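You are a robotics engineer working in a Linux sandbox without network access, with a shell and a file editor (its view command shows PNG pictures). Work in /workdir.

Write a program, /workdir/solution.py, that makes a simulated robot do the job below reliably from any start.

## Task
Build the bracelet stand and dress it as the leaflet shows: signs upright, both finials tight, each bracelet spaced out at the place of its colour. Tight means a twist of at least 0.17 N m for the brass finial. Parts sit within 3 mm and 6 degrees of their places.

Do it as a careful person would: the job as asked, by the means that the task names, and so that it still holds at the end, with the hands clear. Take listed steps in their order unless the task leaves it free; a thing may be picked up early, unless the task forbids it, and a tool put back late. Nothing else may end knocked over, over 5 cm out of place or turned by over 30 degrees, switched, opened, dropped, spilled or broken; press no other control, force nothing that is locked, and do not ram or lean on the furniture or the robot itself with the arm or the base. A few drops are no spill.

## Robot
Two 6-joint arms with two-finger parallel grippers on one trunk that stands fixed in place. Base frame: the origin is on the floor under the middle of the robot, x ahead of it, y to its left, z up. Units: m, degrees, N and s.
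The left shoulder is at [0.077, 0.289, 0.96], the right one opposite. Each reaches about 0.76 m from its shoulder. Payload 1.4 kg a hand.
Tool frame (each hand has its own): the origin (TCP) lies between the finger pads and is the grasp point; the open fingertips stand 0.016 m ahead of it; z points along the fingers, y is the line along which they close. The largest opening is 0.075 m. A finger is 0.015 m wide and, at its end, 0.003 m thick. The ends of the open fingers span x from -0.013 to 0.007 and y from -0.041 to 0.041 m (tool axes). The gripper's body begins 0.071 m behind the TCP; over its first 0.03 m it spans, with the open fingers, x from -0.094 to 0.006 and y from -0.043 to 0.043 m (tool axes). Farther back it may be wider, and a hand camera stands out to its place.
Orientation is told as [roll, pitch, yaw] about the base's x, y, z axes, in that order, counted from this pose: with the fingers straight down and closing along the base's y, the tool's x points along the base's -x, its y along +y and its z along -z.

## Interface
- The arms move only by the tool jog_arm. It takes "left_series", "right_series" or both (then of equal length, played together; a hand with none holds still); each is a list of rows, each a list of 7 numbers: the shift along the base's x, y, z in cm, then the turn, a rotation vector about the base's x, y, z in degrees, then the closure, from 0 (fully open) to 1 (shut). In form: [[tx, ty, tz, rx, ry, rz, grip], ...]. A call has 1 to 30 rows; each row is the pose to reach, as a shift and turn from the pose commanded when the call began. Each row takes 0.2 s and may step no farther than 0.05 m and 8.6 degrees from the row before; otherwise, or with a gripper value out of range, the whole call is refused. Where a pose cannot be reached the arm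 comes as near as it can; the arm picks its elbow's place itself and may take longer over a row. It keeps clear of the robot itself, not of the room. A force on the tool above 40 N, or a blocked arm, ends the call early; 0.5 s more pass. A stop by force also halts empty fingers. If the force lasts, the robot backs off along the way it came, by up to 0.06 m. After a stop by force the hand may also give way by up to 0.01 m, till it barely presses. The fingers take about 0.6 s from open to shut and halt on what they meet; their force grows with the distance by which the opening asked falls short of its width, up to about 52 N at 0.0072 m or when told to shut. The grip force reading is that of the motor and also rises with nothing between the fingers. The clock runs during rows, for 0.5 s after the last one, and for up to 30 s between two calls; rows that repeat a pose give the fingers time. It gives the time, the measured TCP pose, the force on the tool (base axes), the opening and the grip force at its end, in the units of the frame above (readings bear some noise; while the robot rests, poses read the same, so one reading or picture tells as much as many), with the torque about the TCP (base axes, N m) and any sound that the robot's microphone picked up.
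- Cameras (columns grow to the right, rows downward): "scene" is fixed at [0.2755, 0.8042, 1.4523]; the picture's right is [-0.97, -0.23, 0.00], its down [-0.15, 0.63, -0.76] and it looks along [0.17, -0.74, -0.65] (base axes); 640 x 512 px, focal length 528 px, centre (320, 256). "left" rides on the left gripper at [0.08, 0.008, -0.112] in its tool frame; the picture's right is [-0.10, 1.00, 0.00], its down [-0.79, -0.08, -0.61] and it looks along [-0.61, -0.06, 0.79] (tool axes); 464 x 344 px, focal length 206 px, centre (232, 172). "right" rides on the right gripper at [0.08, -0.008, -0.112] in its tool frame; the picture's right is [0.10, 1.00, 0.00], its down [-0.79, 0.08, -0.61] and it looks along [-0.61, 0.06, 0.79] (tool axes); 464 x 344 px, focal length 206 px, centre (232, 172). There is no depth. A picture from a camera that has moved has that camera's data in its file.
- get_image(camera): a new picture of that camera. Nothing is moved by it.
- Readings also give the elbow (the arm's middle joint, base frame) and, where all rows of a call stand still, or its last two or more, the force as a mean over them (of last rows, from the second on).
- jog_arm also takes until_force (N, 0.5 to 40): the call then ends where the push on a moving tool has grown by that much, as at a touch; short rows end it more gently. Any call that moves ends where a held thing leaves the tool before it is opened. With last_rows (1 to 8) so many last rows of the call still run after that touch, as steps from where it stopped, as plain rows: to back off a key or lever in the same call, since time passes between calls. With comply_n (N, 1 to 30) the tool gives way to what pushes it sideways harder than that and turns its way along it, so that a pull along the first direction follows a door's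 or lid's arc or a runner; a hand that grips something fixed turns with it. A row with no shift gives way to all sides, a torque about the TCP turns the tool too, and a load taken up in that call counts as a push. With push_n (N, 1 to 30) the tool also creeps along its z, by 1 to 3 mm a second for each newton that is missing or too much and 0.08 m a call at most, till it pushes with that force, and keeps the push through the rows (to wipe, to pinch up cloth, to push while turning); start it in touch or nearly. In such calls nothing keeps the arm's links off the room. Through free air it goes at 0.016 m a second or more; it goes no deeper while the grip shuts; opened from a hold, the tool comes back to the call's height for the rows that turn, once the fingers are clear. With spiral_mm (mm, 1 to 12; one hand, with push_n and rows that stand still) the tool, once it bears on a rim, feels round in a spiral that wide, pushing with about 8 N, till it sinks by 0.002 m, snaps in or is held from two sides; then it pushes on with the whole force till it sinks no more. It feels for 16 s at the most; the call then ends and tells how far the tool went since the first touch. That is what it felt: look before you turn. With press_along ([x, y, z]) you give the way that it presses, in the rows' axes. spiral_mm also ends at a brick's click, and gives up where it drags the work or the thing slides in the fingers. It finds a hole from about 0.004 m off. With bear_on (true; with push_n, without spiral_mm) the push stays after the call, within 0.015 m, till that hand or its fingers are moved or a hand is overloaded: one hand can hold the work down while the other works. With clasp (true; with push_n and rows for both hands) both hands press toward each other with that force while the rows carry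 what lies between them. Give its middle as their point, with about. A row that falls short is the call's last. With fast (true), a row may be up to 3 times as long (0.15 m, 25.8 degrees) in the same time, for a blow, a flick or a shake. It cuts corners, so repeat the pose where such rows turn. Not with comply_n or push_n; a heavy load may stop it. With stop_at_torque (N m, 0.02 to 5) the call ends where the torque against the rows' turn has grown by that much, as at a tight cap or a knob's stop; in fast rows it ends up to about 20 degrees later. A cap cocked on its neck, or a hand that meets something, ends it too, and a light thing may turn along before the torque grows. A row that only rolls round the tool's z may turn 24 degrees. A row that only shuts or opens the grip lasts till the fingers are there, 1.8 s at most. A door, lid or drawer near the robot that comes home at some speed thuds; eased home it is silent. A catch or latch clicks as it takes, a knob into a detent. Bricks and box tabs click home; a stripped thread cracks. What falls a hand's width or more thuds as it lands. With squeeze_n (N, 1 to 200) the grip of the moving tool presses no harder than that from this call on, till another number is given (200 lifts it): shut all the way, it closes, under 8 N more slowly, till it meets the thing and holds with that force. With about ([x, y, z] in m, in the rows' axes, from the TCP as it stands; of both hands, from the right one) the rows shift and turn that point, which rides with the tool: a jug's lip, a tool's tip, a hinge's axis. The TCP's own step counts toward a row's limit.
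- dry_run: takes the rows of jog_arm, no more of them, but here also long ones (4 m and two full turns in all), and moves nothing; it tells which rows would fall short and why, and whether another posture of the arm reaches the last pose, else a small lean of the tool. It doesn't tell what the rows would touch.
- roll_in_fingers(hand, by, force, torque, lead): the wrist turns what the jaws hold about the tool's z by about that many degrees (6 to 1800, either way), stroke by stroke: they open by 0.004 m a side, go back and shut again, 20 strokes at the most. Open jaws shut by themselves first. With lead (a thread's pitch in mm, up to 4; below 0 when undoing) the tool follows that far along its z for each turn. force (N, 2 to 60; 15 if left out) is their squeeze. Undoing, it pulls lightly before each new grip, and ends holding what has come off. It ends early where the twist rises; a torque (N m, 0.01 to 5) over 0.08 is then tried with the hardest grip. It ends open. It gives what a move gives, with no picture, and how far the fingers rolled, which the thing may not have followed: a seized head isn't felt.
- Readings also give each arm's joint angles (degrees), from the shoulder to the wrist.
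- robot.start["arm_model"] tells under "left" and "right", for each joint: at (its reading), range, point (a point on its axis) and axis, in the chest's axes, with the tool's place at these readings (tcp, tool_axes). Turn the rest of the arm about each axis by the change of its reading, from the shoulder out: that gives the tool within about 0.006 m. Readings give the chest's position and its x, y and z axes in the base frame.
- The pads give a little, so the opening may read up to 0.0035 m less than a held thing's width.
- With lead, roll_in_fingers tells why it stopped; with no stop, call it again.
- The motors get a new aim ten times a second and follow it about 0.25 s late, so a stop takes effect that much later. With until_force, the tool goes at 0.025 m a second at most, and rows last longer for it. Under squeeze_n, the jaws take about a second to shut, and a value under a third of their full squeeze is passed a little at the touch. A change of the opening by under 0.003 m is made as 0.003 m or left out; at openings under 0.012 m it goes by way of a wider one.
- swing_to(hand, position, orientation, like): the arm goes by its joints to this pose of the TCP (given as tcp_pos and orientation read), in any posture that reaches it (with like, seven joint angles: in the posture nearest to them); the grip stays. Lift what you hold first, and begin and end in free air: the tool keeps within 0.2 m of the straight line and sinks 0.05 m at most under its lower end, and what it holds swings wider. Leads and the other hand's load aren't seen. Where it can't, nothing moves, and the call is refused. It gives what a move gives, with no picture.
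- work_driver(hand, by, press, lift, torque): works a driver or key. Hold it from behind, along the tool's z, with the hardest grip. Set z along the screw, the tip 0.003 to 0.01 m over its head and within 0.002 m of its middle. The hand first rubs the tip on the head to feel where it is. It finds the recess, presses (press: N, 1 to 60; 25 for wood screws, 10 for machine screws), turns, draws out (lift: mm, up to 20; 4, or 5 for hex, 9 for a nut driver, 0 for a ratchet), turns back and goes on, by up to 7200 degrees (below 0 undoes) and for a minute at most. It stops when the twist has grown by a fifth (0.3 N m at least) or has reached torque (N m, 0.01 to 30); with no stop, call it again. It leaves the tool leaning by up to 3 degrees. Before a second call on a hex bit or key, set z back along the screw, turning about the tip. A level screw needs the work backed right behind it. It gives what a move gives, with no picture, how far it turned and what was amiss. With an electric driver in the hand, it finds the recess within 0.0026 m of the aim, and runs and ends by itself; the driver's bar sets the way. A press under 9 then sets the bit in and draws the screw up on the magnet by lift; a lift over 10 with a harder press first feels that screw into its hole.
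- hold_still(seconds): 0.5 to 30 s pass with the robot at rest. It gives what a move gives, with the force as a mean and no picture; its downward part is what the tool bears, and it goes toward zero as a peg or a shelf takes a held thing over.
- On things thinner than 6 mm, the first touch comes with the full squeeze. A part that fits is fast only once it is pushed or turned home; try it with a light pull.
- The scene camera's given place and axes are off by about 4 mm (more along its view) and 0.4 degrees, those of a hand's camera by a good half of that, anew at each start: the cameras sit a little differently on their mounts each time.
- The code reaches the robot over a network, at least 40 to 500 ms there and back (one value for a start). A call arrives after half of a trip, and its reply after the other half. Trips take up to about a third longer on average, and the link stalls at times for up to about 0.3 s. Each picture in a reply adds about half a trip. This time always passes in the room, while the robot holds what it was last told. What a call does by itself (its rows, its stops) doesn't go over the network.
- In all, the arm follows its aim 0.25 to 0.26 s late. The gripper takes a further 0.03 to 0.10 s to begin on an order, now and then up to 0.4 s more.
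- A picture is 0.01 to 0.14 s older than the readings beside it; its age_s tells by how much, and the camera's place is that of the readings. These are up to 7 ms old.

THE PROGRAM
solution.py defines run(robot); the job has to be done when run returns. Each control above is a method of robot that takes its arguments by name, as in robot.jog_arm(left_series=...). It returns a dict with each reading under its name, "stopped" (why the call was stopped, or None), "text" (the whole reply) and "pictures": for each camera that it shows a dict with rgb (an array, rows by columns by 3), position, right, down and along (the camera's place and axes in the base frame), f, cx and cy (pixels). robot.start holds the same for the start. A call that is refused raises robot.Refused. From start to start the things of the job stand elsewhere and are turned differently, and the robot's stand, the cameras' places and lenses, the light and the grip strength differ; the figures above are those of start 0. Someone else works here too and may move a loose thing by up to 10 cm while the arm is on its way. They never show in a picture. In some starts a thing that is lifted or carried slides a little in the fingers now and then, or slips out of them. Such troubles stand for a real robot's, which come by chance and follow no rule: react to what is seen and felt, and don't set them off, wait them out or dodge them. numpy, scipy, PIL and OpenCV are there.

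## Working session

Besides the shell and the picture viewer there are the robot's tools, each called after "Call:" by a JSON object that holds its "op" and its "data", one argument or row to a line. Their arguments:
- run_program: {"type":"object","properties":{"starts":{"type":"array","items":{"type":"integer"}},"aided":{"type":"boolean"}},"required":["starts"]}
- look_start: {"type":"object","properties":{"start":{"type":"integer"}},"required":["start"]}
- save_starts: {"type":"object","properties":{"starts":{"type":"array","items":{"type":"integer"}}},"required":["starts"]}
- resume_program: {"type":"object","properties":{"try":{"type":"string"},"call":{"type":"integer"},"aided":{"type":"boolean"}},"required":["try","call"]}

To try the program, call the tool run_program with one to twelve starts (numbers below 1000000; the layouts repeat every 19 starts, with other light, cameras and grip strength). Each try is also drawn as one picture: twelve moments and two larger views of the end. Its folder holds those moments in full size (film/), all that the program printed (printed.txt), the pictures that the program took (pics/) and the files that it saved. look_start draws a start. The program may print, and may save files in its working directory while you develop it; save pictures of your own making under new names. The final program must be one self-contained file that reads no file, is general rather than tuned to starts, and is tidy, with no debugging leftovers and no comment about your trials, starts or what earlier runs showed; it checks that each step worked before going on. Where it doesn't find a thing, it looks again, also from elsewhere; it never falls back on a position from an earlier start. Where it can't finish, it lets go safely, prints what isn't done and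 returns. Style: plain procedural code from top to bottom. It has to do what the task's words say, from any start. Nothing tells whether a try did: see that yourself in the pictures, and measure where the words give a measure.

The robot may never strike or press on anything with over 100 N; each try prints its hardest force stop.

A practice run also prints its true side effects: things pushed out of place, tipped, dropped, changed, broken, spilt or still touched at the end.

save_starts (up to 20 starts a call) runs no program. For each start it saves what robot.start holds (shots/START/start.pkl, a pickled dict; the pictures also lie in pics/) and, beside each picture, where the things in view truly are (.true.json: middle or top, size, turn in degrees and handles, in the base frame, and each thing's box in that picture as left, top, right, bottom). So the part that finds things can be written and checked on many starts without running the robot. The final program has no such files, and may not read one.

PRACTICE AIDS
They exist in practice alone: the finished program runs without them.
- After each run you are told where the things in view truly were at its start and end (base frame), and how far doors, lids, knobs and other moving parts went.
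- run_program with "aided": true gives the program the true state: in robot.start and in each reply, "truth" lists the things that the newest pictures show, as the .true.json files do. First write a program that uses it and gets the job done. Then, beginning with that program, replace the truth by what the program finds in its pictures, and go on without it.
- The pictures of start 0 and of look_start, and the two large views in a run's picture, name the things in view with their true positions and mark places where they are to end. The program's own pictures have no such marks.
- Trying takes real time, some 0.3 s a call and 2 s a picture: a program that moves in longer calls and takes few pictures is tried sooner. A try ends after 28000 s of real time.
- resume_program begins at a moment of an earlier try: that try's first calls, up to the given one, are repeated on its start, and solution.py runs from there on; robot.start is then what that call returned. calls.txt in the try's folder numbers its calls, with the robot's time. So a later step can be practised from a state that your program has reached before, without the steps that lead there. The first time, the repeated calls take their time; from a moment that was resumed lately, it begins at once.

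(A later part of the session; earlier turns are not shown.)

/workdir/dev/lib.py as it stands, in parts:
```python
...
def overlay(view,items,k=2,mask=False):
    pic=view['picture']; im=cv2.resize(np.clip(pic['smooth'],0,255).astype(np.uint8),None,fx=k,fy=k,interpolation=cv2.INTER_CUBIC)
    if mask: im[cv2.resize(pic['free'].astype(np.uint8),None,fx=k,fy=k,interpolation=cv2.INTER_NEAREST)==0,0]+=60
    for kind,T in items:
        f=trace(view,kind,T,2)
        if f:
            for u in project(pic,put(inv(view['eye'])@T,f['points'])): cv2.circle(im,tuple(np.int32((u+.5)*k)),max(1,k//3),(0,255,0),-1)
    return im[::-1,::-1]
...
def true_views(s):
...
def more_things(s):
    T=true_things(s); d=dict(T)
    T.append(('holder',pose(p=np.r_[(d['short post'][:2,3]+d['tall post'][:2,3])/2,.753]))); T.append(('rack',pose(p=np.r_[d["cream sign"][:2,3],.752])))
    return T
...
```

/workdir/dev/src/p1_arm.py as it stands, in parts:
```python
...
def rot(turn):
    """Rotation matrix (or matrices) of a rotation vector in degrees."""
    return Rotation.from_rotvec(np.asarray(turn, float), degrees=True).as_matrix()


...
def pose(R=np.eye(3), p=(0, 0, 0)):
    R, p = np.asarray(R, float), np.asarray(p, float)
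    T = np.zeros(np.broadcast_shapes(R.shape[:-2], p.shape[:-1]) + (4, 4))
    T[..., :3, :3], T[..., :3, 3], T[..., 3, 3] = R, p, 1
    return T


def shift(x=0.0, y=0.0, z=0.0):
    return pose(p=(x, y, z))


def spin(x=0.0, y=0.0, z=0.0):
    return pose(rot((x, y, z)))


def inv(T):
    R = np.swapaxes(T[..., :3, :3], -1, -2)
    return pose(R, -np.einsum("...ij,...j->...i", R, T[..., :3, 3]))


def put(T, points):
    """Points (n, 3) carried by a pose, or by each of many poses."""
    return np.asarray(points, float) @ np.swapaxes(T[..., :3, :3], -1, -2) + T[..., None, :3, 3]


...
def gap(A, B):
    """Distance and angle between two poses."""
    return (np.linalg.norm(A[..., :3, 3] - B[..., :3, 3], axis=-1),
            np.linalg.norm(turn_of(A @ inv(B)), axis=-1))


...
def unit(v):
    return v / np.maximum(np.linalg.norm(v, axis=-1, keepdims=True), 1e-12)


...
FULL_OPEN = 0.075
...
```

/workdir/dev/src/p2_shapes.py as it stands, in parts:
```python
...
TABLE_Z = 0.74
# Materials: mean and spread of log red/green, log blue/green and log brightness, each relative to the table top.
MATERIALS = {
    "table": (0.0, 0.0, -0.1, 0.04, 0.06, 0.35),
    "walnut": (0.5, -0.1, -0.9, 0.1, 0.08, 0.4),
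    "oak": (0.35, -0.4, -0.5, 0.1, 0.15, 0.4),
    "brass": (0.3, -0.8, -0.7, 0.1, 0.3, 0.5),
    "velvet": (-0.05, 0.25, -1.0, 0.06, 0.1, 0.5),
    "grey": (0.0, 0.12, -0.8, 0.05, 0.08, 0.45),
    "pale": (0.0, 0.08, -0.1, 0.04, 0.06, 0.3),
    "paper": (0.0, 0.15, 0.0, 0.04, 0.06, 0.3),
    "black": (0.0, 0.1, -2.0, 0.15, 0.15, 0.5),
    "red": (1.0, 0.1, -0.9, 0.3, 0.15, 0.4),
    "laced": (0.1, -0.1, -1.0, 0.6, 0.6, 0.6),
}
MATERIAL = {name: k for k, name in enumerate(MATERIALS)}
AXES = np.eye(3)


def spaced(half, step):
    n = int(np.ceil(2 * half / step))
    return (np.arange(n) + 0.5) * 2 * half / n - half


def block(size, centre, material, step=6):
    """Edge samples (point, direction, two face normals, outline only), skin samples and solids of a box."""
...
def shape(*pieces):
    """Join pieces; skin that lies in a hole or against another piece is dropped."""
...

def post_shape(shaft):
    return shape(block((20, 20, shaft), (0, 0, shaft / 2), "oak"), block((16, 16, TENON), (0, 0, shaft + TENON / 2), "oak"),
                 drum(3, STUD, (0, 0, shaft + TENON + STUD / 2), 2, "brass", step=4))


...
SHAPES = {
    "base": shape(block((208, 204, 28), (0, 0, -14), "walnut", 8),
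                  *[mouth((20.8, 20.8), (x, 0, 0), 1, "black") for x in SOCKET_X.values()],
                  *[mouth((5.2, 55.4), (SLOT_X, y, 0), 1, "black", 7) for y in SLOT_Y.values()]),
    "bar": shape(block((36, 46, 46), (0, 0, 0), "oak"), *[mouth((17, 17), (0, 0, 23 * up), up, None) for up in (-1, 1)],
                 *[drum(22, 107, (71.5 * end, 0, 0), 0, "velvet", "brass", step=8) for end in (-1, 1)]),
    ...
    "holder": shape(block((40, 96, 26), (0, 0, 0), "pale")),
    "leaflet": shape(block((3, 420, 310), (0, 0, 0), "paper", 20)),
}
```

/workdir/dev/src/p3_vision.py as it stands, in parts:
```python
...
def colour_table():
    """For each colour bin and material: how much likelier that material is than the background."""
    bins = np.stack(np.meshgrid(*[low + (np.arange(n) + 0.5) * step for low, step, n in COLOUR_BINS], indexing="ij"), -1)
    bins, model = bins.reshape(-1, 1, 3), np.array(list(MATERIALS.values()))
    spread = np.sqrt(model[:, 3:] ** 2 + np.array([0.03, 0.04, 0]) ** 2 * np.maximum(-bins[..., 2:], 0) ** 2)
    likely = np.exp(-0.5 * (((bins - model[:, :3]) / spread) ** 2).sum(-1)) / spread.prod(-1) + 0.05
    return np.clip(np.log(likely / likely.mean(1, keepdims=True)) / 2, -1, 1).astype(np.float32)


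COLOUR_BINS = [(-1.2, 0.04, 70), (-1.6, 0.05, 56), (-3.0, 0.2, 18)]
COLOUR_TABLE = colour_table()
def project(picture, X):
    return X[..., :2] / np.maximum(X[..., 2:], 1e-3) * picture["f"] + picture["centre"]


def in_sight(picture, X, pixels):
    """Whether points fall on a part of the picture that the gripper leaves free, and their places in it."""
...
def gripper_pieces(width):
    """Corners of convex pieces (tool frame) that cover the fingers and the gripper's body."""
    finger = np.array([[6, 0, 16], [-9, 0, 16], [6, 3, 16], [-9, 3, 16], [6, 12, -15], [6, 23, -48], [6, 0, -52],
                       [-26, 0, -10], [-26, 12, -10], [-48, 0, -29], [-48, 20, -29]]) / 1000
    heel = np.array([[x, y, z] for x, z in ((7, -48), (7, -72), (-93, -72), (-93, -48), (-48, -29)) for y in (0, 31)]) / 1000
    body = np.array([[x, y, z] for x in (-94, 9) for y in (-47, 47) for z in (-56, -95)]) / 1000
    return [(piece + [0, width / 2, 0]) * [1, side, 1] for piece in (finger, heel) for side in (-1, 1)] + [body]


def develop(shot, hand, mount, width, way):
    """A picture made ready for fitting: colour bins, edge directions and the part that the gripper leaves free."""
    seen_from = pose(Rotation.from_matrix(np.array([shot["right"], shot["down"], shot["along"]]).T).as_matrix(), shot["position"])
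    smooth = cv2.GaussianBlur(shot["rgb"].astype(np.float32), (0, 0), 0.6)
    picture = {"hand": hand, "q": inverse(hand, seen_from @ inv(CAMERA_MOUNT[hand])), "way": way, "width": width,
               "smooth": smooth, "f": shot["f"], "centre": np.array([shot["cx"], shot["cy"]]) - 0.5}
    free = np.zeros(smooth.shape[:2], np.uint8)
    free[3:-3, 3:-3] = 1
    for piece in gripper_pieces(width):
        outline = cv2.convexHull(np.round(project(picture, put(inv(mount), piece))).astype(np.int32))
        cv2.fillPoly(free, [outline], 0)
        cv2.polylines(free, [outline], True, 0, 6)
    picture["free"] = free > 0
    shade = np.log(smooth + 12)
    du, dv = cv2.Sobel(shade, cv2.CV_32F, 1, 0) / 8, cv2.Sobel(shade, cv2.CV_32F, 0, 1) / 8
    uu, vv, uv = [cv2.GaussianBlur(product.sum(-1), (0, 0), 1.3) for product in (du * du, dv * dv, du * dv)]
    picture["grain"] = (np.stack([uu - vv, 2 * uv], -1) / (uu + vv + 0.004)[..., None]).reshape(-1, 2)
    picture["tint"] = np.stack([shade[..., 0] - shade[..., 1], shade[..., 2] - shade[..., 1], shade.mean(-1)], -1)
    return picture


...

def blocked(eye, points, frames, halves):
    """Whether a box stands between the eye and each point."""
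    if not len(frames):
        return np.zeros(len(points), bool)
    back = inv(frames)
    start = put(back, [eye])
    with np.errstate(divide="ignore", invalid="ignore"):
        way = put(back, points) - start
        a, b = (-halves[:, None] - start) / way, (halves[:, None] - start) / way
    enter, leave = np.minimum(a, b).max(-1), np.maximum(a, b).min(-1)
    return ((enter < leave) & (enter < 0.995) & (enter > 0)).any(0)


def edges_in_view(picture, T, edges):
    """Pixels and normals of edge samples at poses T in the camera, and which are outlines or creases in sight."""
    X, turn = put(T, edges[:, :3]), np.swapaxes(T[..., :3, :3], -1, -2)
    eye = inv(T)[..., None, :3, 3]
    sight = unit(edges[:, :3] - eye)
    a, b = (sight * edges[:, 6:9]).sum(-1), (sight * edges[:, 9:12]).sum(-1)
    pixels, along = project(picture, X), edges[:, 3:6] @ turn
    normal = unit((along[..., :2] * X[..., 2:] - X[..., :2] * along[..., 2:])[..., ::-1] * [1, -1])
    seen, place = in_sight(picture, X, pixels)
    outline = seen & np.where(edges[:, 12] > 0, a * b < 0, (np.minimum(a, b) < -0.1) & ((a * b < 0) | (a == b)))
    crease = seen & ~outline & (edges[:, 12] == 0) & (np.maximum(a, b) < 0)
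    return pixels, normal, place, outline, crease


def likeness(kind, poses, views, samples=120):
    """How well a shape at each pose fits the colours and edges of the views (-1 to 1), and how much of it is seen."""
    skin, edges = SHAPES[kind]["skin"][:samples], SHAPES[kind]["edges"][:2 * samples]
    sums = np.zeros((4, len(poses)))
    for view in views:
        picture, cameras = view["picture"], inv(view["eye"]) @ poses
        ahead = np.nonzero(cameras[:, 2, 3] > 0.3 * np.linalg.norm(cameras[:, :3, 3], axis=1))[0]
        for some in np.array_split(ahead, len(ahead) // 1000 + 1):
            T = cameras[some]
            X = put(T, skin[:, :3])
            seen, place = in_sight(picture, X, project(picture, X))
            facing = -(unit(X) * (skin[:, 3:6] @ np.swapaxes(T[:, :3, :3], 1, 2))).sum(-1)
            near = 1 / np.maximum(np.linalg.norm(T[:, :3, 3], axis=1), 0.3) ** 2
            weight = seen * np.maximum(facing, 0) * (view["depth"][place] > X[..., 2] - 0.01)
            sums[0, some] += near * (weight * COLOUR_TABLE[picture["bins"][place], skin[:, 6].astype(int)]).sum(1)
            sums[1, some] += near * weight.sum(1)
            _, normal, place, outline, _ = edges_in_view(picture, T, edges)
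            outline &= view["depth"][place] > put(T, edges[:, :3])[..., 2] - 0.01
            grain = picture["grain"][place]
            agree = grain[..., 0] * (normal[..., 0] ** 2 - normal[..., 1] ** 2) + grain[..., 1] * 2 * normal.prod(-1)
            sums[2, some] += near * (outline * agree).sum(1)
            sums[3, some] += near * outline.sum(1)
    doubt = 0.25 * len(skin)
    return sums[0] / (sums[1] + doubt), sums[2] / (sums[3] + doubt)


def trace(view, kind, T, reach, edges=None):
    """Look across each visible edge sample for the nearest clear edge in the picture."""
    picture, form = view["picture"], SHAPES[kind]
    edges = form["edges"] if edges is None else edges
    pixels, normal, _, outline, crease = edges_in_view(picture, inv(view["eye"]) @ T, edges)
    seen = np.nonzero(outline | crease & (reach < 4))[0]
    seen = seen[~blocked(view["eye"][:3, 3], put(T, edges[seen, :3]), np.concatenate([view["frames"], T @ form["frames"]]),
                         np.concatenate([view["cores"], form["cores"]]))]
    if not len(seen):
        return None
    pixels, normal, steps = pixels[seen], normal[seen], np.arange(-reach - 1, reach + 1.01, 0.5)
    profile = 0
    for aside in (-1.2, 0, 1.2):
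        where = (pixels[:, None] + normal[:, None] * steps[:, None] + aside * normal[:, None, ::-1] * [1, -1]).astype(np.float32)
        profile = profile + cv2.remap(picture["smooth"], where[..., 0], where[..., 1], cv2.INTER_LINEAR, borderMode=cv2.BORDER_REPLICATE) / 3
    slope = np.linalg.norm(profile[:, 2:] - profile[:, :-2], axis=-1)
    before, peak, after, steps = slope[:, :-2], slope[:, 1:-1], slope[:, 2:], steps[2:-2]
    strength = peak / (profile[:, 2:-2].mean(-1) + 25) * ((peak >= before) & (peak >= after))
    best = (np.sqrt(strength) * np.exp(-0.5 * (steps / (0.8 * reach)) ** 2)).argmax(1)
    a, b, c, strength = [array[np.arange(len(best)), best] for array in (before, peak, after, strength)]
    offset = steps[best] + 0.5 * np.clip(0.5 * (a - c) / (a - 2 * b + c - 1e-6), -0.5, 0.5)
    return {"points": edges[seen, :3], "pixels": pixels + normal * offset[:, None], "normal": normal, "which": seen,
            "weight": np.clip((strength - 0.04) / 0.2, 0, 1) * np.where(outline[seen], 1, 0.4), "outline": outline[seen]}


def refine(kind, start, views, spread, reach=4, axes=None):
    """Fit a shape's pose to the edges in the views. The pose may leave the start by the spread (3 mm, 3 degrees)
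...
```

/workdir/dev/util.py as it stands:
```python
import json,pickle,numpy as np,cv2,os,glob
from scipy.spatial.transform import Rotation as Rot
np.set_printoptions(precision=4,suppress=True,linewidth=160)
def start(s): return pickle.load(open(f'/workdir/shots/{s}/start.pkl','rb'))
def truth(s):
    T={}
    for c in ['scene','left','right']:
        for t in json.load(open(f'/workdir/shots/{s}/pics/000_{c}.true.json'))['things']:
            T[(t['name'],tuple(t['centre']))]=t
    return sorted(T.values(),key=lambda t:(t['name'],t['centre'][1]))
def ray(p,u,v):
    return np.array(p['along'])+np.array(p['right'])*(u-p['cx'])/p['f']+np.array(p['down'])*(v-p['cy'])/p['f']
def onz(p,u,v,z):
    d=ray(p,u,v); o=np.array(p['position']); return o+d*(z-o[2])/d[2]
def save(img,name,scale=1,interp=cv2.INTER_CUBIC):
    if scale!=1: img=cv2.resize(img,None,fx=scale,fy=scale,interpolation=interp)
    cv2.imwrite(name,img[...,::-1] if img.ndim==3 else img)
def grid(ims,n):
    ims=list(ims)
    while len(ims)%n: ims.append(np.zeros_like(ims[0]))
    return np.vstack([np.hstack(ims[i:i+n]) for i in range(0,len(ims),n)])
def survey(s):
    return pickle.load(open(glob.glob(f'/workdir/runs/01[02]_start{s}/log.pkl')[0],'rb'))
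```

```bash
cd /workdir/dev && python - <<'E'
import re
s=open('src/p2_shapes.py').read()
a=s.index('MATERIALS = {'); b=s.index('MATERIAL = {')
s=s[:a]+'''MATERIALS = {
    "table": (0.01, -0.01, -0.15, 0.02, 0.035, 0.35),
    "walnut": (0.35, -0.21, -0.95, 0.045, 0.05, 0.35),
    "oak": (0.25, -0.35, -0.7, 0.06, 0.08, 0.4),
    "brass": (0.27, -0.68, -0.9, 0.08, 0.22, 0.4),
    "velvet": (-0.03, 0.16, -1.05, 0.03, 0.045, 0.4),
    "grey": (0.02, 0.05, -0.9, 0.03, 0.04, 0.4),
    "pale": (0.0, 0.02, -0.3, 0.03, 0.04, 0.35),
    "paper": (-0.01, 0.1, 0.0, 0.03, 0.05, 0.3),
    "black": (0.06, 0.0, -2.0, 0.1, 0.1, 0.5),
    "red": (1.0, 0.0, -1.2, 0.25, 0.08, 0.35),
    "laced": (0.12, -0.17, -1.0, 0.4, 0.4, 0.5),
}
'''+s[b:]
s=s.replace('''def post_shape(''','''def finger_shape():
    """The outline of the open fingers as their camera sees it."""
    corners = np.array([[-41.6, 2, -23.3], [-26.2, 0.5, -8.1], [-9.7, 0.6, 14.9], [4.8, 0, 15], [4.8, 2.9, 15.4],
                        [4.8, 7.8, -11.6], [4.8, 15.1, -29.1], [4.8, 21.2, -43.8]]) + [0, 500 * FULL_OPEN, 0]
    edges = [np.r_[((a + b) / 2 + t * unit(b - a)) / 1000, unit(b - a), [0.6, 0, -0.8] * 2, 0]
             for line in (corners, corners * [1, -1, 1]) for a, b in zip(line, line[1:])
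             for t in spaced(np.linalg.norm(b - a) / 2, 3)]
    return {"edges": np.array(edges), "frames": np.zeros((0, 4, 4)), "cores": np.zeros((0, 3))}


def post_shape(''')
s=s.replace('''    "leaflet": shape(block((3, 420, 310), (0, 0, 0), "paper", 20)),
}
''','''    "leaflet": shape(block((3, 420, 310), (0, 0, 0), "paper", 20)),
    "fingers": finger_shape(),
}
# The ways in which each kind lies on the table, and the turn after which it looks the same.
POST_RESTS = {"upright": (shift(z=0.004), 90), "lying": (shift(z=0.01) @ spin(y=90), 360)}
SIGN_RESTS = {"upright": (shift(z=0.033), 180), "lying": (shift(z=0.002) @ spin(y=90), 90)}
RESTS = {
    "base": {"upright": (shift(z=0.028), 360)},
    "bar": {"upright": (shift(z=0.023), 180), "lying": (shift(z=0.023) @ spin(x=90), 180)},
    "short post": POST_RESTS, "tall post": POST_RESTS,
    "collar": {"upright": (shift(z=0.0045), 90)},
    "finial": {"upright": (shift(z=0.011), 1), "lying": (shift(z=0.012) @ spin(y=90), 360)},
    "cream sign": SIGN_RESTS, "black sign": SIGN_RESTS, "red sign": SIGN_RESTS,
    "bracelet": {"upright": (shift(z=0.035), 180), "lying": (shift(z=0.01) @ spin(y=90), 1)},
    "tray": {"upright": (shift(z=0.008), 180)},
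    "leaflet": {"upright": (shift(z=0.134) @ spin(y=31), 360)},
}
''')
open('src/p2_shapes.py','w').write(s)
s=open('src/p3_vision.py').read()
s=s.replace("np.log(likely / likely.mean(1, keepdims=True)) / 2","np.log(2 * likely / (likely.mean(1) + likely[:, 0])[:, None]) / 1.5")
s=s.replace("np.array([0.03, 0.04, 0]) ** 2 * np.maximum(-bins[..., 2:], 0) ** 2","(np.array([0.015, 0.02, 0]) * (0.7 - np.minimum(bins[..., 2:], 0))) ** 2")
s=s.replace("/ spread.prod(-1) + 0.05","/ spread.prod(-1) + 1")
s=s.replace("COLOUR_BINS = [(-1.2, 0.04, 70), (-1.6, 0.05, 56), (-3.0, 0.2, 18)]","COLOUR_BINS = [(-1.0, 0.025, 104), (-1.5, 0.03, 84), (-3.0, 0.25, 14)]")
a=s.index("    finger = np.array("); b=s.index("def develop")
s=s[:a]+'''    tip = np.array([[5, 0, 15], [-10, 0, 15], [5, 3, 15], [5, 8, -12], [-26, 0, -8], [5, 0, -30]]) / 1000
    root = np.array([[5, 8, -12], [5, 24, -50], [5, 0, -60], [5, 14, -70], [-26, 0, -8], [-48, 0, -29], [-92, 0, -48]]) / 1000
    body = np.array([[x, y, z] for x, z in ((7, -64), (7, -95), (-94, -50), (-94, -95)) for y in (-44, 44)]) / 1000
    return [(piece + [0, width / 2, 0]) * [1, side, 1] for piece in (tip, root) for side in (-1, 1)] + [body]


'''+s[b:]
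s=s.replace("cv2.polylines(free, [outline], True, 0, 6)","cv2.polylines(free, [outline], True, 0, 5)")
a=s.index("def blocked("); b=s.index("def edges_in_view")
s=s[:a]+'''def first_hit(eye, ways, frames, halves):
    """How far along each way from the eye it meets each box, in lengths of that way."""
    back = inv(frames)
    start, ways = put(back, [eye]), ways @ np.swapaxes(back[:, :3, :3], 1, 2) + 1e-12
    a, b = (-halves[:, None] - start) / ways, (halves[:, None] - start) / ways
    enter, leave = np.minimum(a, b).max(-1), np.maximum(a, b).min(-1)
    return np.where((enter < leave) & (enter > 0), enter, np.inf)


def view_of(picture, eye, covers=()):
    """A picture with its camera's pose, and the depth at which known things (kind, pose) cover it."""
    view = {"picture": picture, "eye": eye, "depth": np.full(picture["free"].size, 9, np.float32)}
    for kind, T in covers:
        cover(view, kind, T)
    return view


def cover(view, kind, T):
    picture = view["picture"]
    depth = view["depth"].reshape(picture["free"].shape)
    for frame, half in zip(inv(view["eye"]) @ T @ SHAPES[kind]["frames"], SHAPES[kind]["cores"] + 0.001):
        corners = put(frame, CORNERS * half)
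        pixels = np.clip(project(picture, corners), 0, depth.shape[::-1])
        (u0, v0), (u1, v1) = pixels.min(0).astype(int), np.ceil(pixels.max(0)).astype(int)
        if corners[:, 2].max() > 0 and u1 > u0 and v1 > v0:
            flat = (np.stack(np.meshgrid(np.arange(u0, u1, 2), np.arange(v0, v1, 2)), -1) + 0.5 - picture["centre"]) / picture["f"]
            hits = first_hit(np.zeros(3), np.insert(flat.reshape(-1, 2), 2, 1, 1), frame[None], half[None]).reshape(flat.shape[:2])
            depth[v0:v1, u0:u1] = np.minimum(depth[v0:v1, u0:u1], hits.repeat(2, 0).repeat(2, 1)[:v1 - v0, :u1 - u0])


'''+s[b:]
s=s.replace('''    seen, place = in_sight(picture, X, pixels)
    outline =''','''    seen, place = in_sight(picture, X, pixels)
    seen &= view["depth"][place] > X[..., 2] - 0.004
    outline =''').replace('''def edges_in_view(picture, T, edges):''','''def edges_in_view(view, T, edges):''').replace('''    X, turn = put(T, edges[:, :3])''','''    picture = view["picture"]
    X, turn = put(T, edges[:, :3])''').replace("edges_in_view(picture, ","edges_in_view(view, ")
s=s.replace('''            outline &= view["depth"][place] > put(T, edges[:, :3])[..., 2] - 0.01
''','').replace("> X[..., 2] - 0.01)","> X[..., 2] - 0.004)")
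a=s.index("    seen = seen[~blocked("); b=s.index("    if not len(seen):")
s=s[:a]+'''    eye = (inv(T) @ view["eye"])[:3, 3]
    seen = seen[(first_hit(eye, edges[seen, :3] - eye, form["frames"], form["cores"]) > 0.995).all(0)]
'''+s[b:]
s=s.replace("def trace(view, kind, T, reach, edges=None):","def trace(view, kind, T, reach):").replace('''    edges = form["edges"] if edges is None else edges
''','''    edges = form["edges"]
''')
s+='''

# ---------------------------------------------------------------- finding things on the table

CELL = 0.004


def chart(views, low, high):
    """A grid over part of the table, for which the views' verdicts on each material are gathered height by height."""
    return {"views": views, "low": np.array(low), "size": np.ceil((np.array(high) - low) / CELL).astype(int), "layers": {}}


def layer(grid, level):
    if level not in grid["layers"]:
        x, y = np.meshgrid(*[grid["low"][k] + CELL * np.arange(grid["size"][k]) for k in (0, 1)], indexing="ij")
        points = np.stack([x.ravel(), y.ravel(), np.full(x.size, TABLE_Z + 2 * CELL * level)], -1)
        total, weights = np.zeros((x.size, len(MATERIALS)), np.float32), np.full(x.size, 1, np.float32)
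        for view in grid["views"]:
            X = put(inv(view["eye"]), points)
            seen, place = in_sight(view["picture"], X, project(view["picture"], X))
            seen = np.nonzero(seen & (view["depth"][place] > X[:, 2] - 0.01))[0]
            weight = (np.maximum((X[seen] ** 2).sum(1), 0.09) ** -1.5).astype(np.float32) / 3
            total[seen] += weight[:, None] * COLOUR_TABLE[view["picture"]["bins"][place[seen]]]
            weights[seen] += weight
        grid["layers"][level] = (total / weights[:, None]).T.reshape(-1, *x.shape).copy()
    return grid["layers"][level]


def hunches(kind, rest, grid, count):
    """The poses on the grid, lying in one way, whose colours fit best."""
    (resting, period), skin = RESTS[kind][rest], SHAPES[kind]["skin"]
    yaws = np.linspace(0, period, int(np.ceil(period / np.clip(0.35 / SHAPES[kind]["radius"], 5, 15))), endpoint=False)
    best, best_yaw = np.full(grid["size"], -1.0), np.zeros(grid["size"])
    for yaw in yaws:
        T = spin(z=yaw) @ resting
        shown = skin[skin[:, 3:6] @ T[:3, :3].T @ [-0.5, 0, 0.85] > 0.2][:48]
        score = np.zeros(grid["size"], np.float32)
        for (x, y, z), material in zip(put(T, shown[:, :3]) / CELL, shown[:, 6].astype(int)):
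            score += np.roll(layer(grid, round(z / 2))[material], (-round(x), -round(y)), (0, 1)) / len(shown)
        best_yaw[score > best], best = yaw, np.maximum(best, score)
    cells = np.argwhere((best >= cv2.dilate(best, np.ones((3, 3)))) & (best > 0))
    cells = cells[np.argsort(-best[tuple(cells.T)])[:count]]
    places = np.c_[grid["low"] + CELL * cells, np.full(len(cells), TABLE_Z)]
    return pose(rot(best_yaw[tuple(cells.T)][:, None] * AXES[2]), places) @ resting


def scatter(T, spread, count, axes=None):
    """Poses strewn about a pose by the spread (3 mm, 3 degrees) in the given axes; the first is the pose itself."""
    steps = np.random.default_rng(1).normal(size=(count, 6)) * spread * (np.arange(count) > 0)[:, None]
    axes = pose(p=T[:3, 3]) if axes is None else axes
    return axes @ pose(rot(steps[:, 3:]), steps[:, :3] / 1000) @ inv(axes) @ T


def best_views(views, T, count=5):
    """The views that show a place from nearest and with least in the way."""
    merits = []
    for view in views:
        X = put(inv(view["eye"]), T[:3, 3] + CORNERS * 0.02)
        seen, place = in_sight(view["picture"], X, project(view["picture"], X))
        merits.append((seen & (view["depth"][place] > X[:, 2] - 0.03)).mean() / np.linalg.norm(X[0]) ** 2)
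    return [views[k] for k in np.argsort(merits)[::-1][:count] if merits[k] > 0]


def settle_on(kind, T, views, spread):
    """Search about a pose, then fit the edges. Gives the pose and its merit."""
    for part in (1, 0.4):
        poses = scatter(T, part * np.array(spread), 120)
        T = poses[np.argmax(sum(likeness(kind, poses, views, 60)))]
    T, found, _, _ = refine(kind, T, views, np.maximum(spread, 0.3), 3)
    return T, float(found + sum(likeness(kind, T[None], views, 200))[0]) / 3


def find(kind, grid, rests=None, tries=6):
    """Likely poses of a kind of thing on the grid as (merit, rest, pose), the best first."""
    found = []
    for rest in rests or RESTS[kind]:
        poses = hunches(kind, rest, grid, 150)
        scores = sum(likeness(kind, poses, grid["views"], 60))
        taken = []
        for T in poses[np.argsort(-scores)]:
            if len(taken) < tries and all(gap(T, other)[0] > 0.018 for other in taken):
                taken.append(T)
                turn = np.clip(0.25 / SHAPES[kind]["radius"], 2.5, 10)
                T, merit = settle_on(kind, T, best_views(grid["views"], T), [4, 4, 2 if rest == "upright" else 0, 0, 0, turn])
                found.append((merit, rest, T))
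    return sorted(found, key=lambda entry: -entry[0])
'''
open('src/p3_vision.py','w').write(s)
s=open('src/p2_shapes.py').read()
s=s.replace("AXES = np.eye(3)\n","AXES = np.eye(3)\nCORNERS = np.array([[x, y, z] for x in (-1, 1) for y in (-1, 1) for z in (-1, 1)])\n")
open('src/p2_shapes.py','w').write(s)
s=open('lib.py').read()
s=re.sub(r"def bare\(pic,eye\):.*","bare=view_of",s)
open('lib.py','w').write(s)
E
cat > det1.py <<'E'
from lib import *
np.set_printoptions(precision=3)
for s in map(int,sys.argv[1:]):
    V=true_views(s); TT=more_things(s); G=chart(V,(.1,-.7),(.95,.8)); print('start',s)
    for kind,rests,n in (('base',['upright'],1),('leaflet',None,1),('bar',['upright'],2),('tall post',['upright'],1),('short post',['upright'],1),('tray',None,2),('red sign',['upright'],1),('black sign',['upright'],1),('bracelet',None,8),('collar',None,2),('finial',['upright'],2)):
        t=time.time(); F=find(kind,G,rests,n+3); o=''
        for m,r,T in F[:n+2]:
            d=[np.linalg.norm(P[:3,3]-T[:3,3]) for k,P in TT if k==kind]
            o+=' %.2f%s(%d,%d%s)'%(m,r[0],T[0,3]*1000,T[1,3]*1000,' e%.0f'%(1000*min(d)) if d and min(d)<.03 else '')
        print(' ',kind,'%.1fs'%(time.time()-t),o)
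        for m,r,T in F[:n]:
            if kind!='tray':
                for v in V: cover(v,kind,T)
E
python det1.py 0 4
```

```text
start 0
  base 1.6s  0.63u(465,-24 e28) 0.61u(501,-23 e7) 0.48u(497,-39 e16)
  leaflet 3.9s  0.39u(918,-69) 0.38u(916,-89) 0.33u(941,-9)
  bar 0.6s  0.74u(488,330 e1) 0.74u(504,-279 e3) 0.07u(111,-239) 0.06u(112,-268)
  tall post 2.1s  0.61u(604,209 e1) 0.35u(222,-310) 0.33u(226,-323)
  short post 0.4s  0.34u(237,-539) 0.32u(214,-557) 0.30u(240,-508)
  tray 0.5s  0.26u(892,766) 0.26u(856,748) 0.24u(750,680) 0.21u(869,712)
  red sign 0.1s  0.64u(572,-294 e2)
  black sign 0.3s  0.59u(162,335) 0.58u(162,299) 0.57u(164,225)
  bracelet 1.6s  0.62u(384,226 e2) 0.46u(157,526) 0.41u(155,552) 0.38u(160,469) 0.31l(420,628) 0.30u(318,789) 0.30l(170,623) 0.30u(167,434) 0.30u(273,767) 0.29u(251,768)
  collar 0.4s  0.66u(349,78 e1) 0.62u(732,279 e1) 0.17u(180,-699) 0.10u(208,-18)
  finial 0.4s  0.74u(527,-437) 0.69u(734,-306) 0.51u(476,333) 0.41u(732,268)
start 4
  base 1.4s  0.65u(470,49 e0) 0.51u(471,30 e18) 0.51u(481,48 e12)
  leaflet 3.1s  0.40u(890,-5) 0.38u(898,13) 0.37u(848,-13)
  bar 0.5s  0.73u(422,368 e3) 0.72u(359,-432 e2) 0.06u(132,-317) 0.05u(201,-446)
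  tall post 1.7s  0.63u(507,310 e4) 0.29u(167,-491) 0.23u(175,-278)
  short post 0.3s  0.30u(166,-467) 0.28u(166,-499) 0.23u(236,-688)
  tray 0.5s  0.36u(733,739) 0.34u(671,740) 0.34u(760,739) 0.34u(783,740)
  red sign 0.2s  0.64u(469,-195 e1) 0.17u(274,456)
  black sign 0.3s  0.53u(166,391) 0.47u(188,178) 0.45u(135,100)
  bracelet 1.5s  0.58u(260,363 e5) 0.41u(177,388) 0.40l(219,169) 0.39u(178,411) 0.39u(208,84) 0.39l(219,159) 0.38u(178,352) 0.38u(178,302) 0.37u(177,258) 0.36l(220,79)
  collar 0.3s  0.69u(691,286 e3) 0.68u(606,447 e4) 0.29u(172,536) 0.21u(167,-557)
  finial 0.3s  0.74u(463,-271) 0.74u(557,-439) 0.45u(596,439) 0.43u(411,374)
```

```bash
cd /workdir/dev && cat > /tmp/v.py <<'E'
import sys; sys.path.insert(0,'/workdir/dev')
from lib import *
ims=[]
for s in (0,4):
    V=true_views(s); G=chart(V,(.1,-.7),(.95,.8))
    for lv,m in ((0,'table'),(3,'walnut'),(2,'grey'),(1,'black'),(1,'laced'),(10,'oak')):
        ims.append(np.uint8(127+127*layer(G,lv)[MATERIAL[m]])[::-1,::-1])
save(grid(ims,3),'/tmp/a.png',1.5)
E
python /tmp/v.py
```

```text
(no output)
```

View /tmp/a.png

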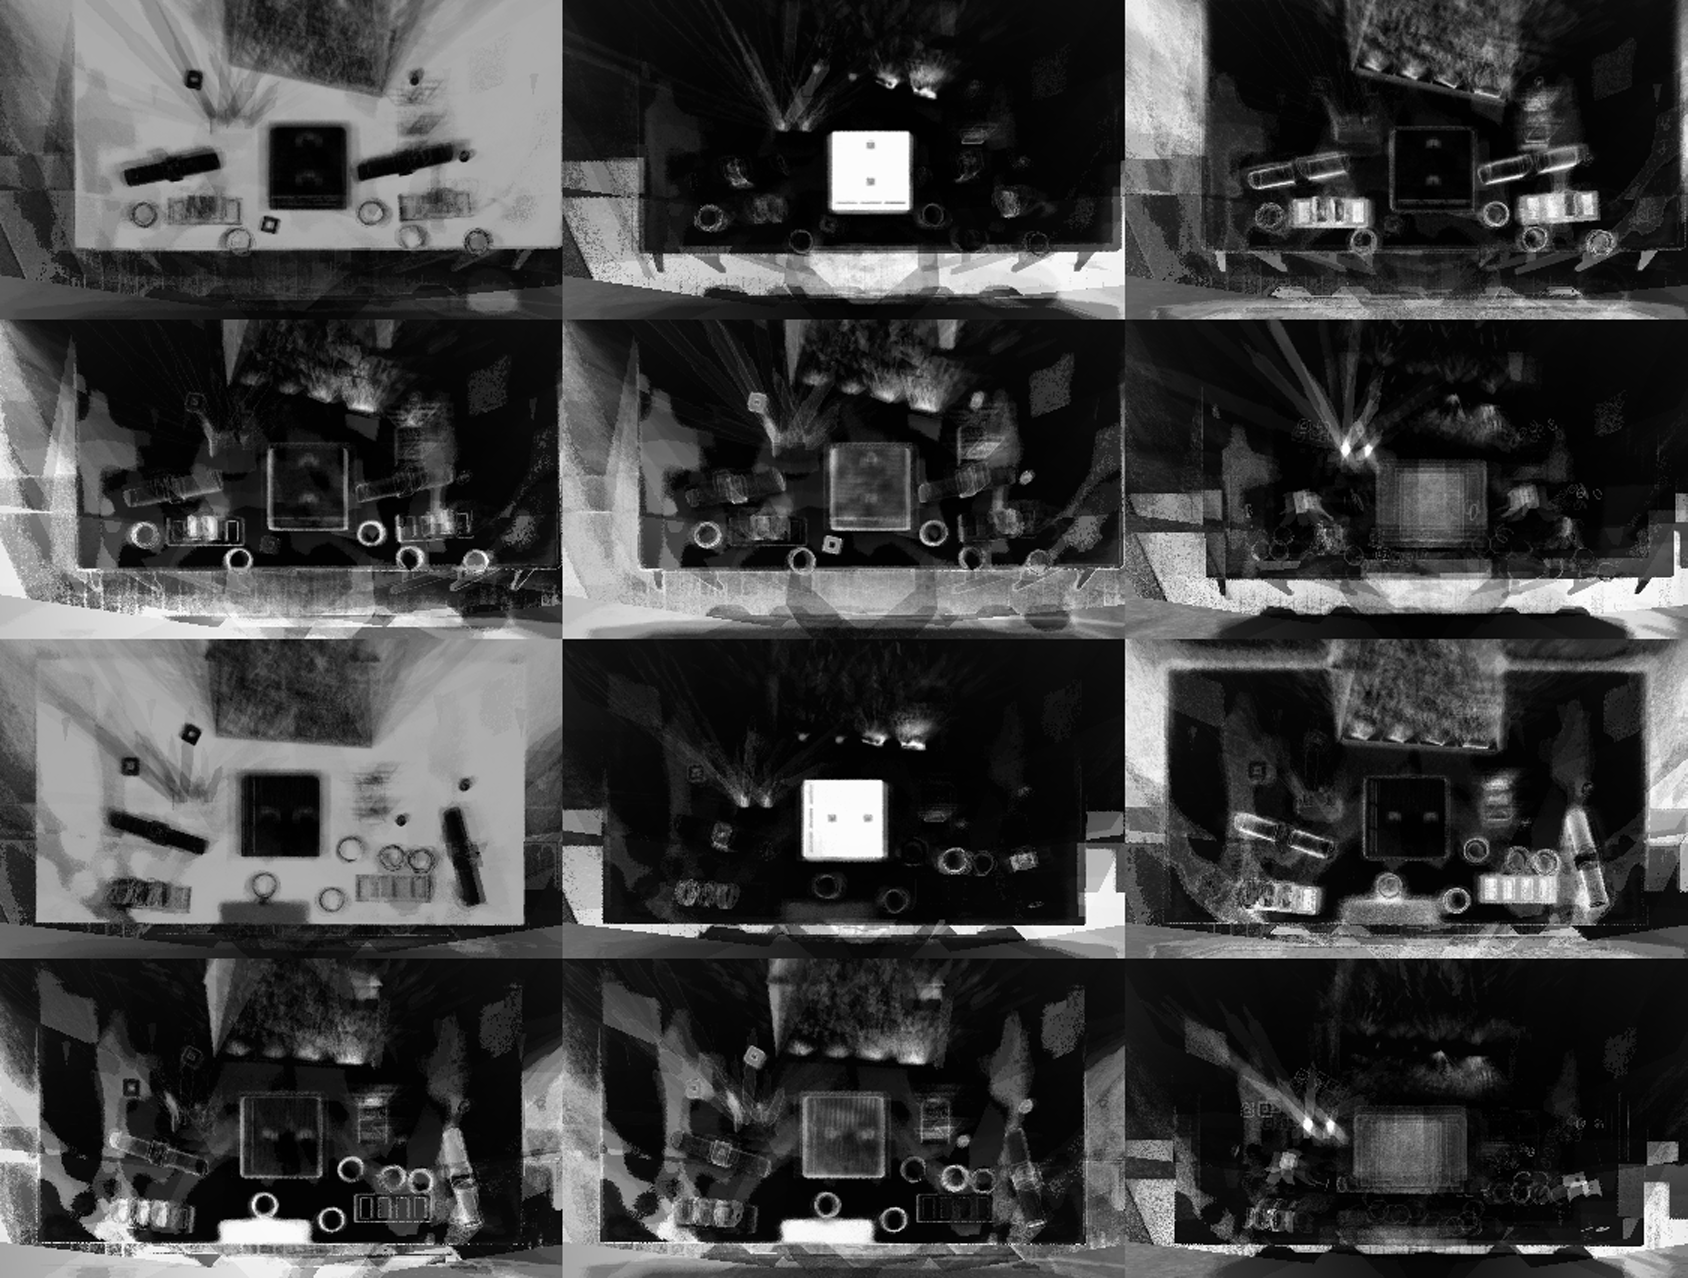

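```bash
cd /workdir/dev && cat > /tmp/v.py <<'E'
import sys; sys.path.insert(0,'/workdir/dev')
from lib import *
SHAPES['plate']=shape(block((300,900,40),(-10,0,860),'black',15))
ims=[]
for s in (4,9):
    V=true_views(s)
    for i in (1,9,10):
        v=V[i]; v['picture']['smooth']=255*(v['picture']['smooth']/255)**.5
        ims.append(overlay(v,[('plate',np.eye(4))],4))
save(grid(ims,3),'/tmp/a.png',.33,cv2.INTER_AREA)
save(grid([cv2.resize(start(s)['pictures']['scene']['rgb'],(640,512)) for s in (4,9,13)],3),'/tmp/b.png',1)
E
python /tmp/v.py
```

```text
(no output)
```

View /tmp/a.png

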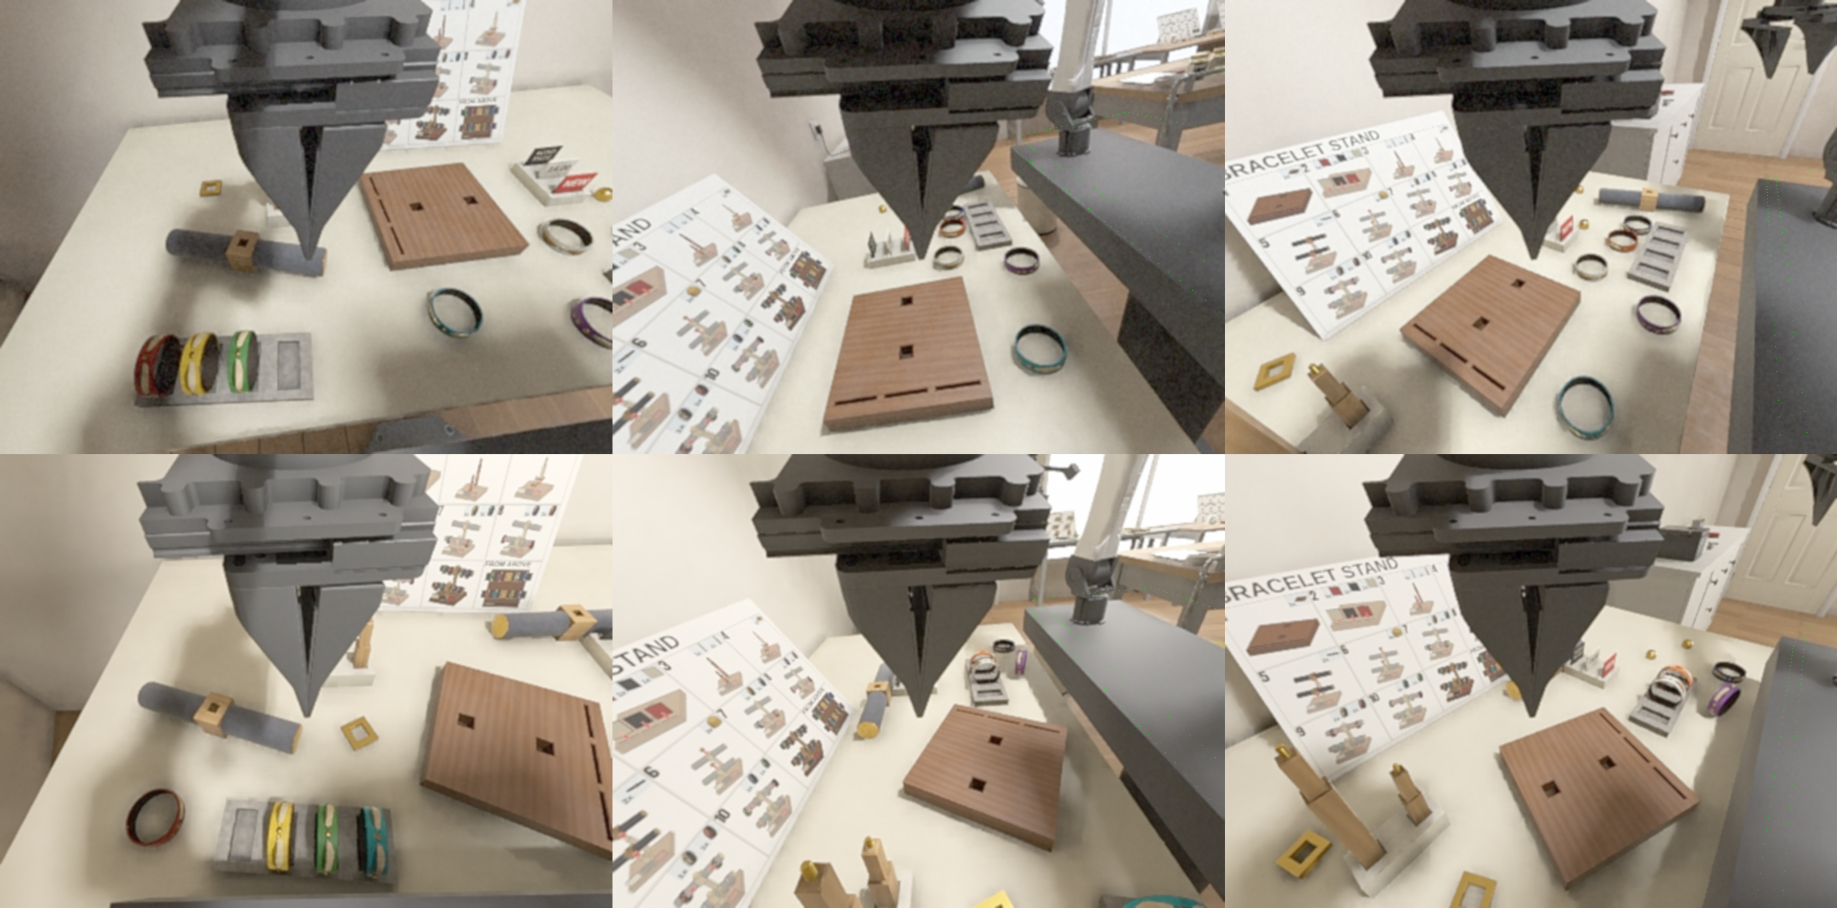

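View /tmp/b.png

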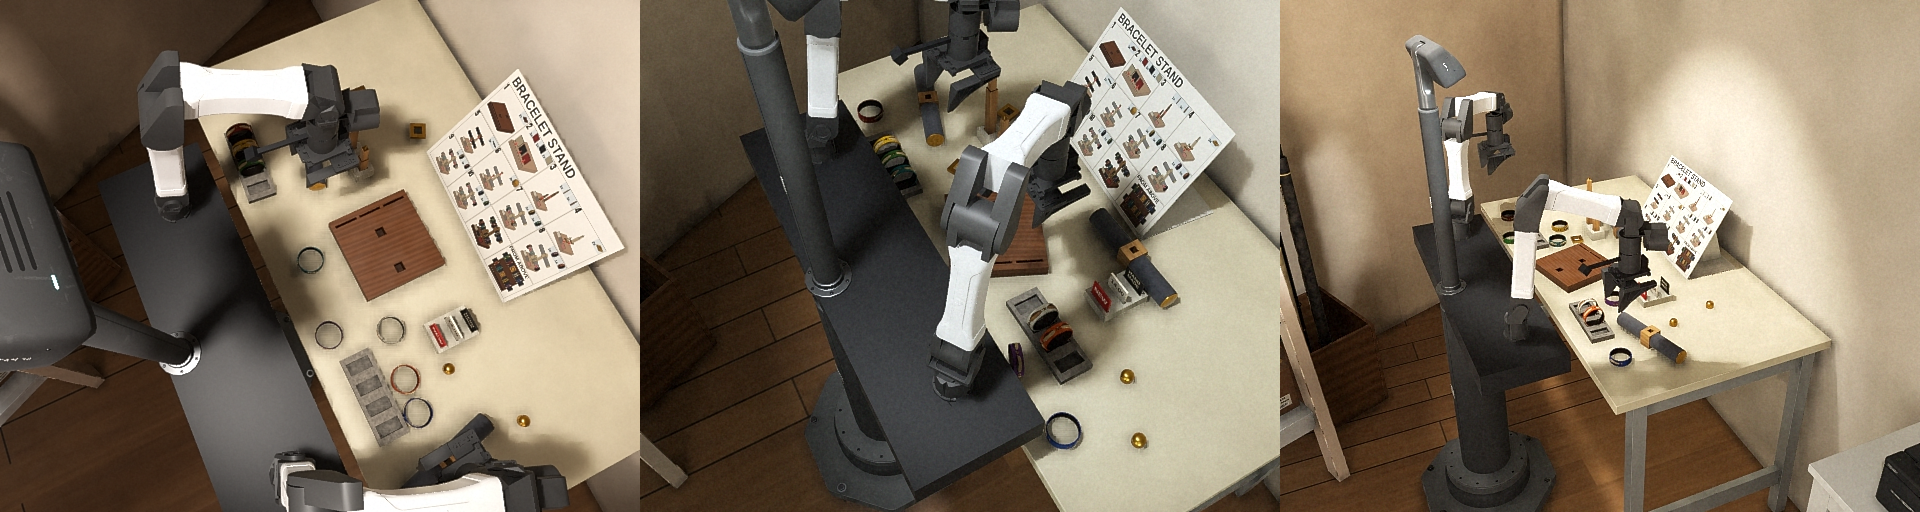

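```bash
cd /workdir/dev && cat > /tmp/v.py <<'E'
import sys; sys.path.insert(0,'/workdir/dev')
from lib import *
ims=[]
for s in (4,9,7):
  V=true_views(s)
  for th in (30,40,50):
    SHAPES['plate']=shape(block((300,840,th),(10,0,890-th/2),'black',15))
    T,ql,n,H=refine('plate',np.eye(4),V,[10,.01,10,.01,.01,.01],12); print(s,th,T[:3,3],ql,n)
  SHAPES['plate']=shape(block((300,840,40),(10,0,870),'black',15)); T=refine('plate',np.eye(4),V,[10,.01,10,.01,.01,.01],12)[0]
  v=V[9]; v['picture']['smooth']=255*(v['picture']['smooth']/255)**.5; ims.append(cv2.resize(overlay(v,[('plate',T)],6)[:1400,1500:],None,fx=.4,fy=.4,interpolation=cv2.INTER_AREA))
save(grid(ims,3),'/tmp/a.png',1)
E
python /tmp/v.py
```

```text
4 30 [ 0.0029  0.     -0.0009] 0.5978260869565217 273
4 40 [0.003  0.     0.0092] 0.5797101449275363 273
4 50 [0.0025 0.     0.0185] 0.5985401459854015 271
9 30 [ 0.0013  0.     -0.0036] 0.4767932489451477 234
9 40 [ 0.001  -0.      0.0061] 0.46218487394957986 235
9 50 [0.0005 0.     0.0153] 0.46638655462184875 235
7 30 [ 0.002 -0.    -0.002] 0.5807692307692308 257
7 40 [ 0.0021 -0.      0.0081] 0.5475285171102662 260
7 50 [0.0021 0.     0.018 ] 0.5225563909774437 263
```

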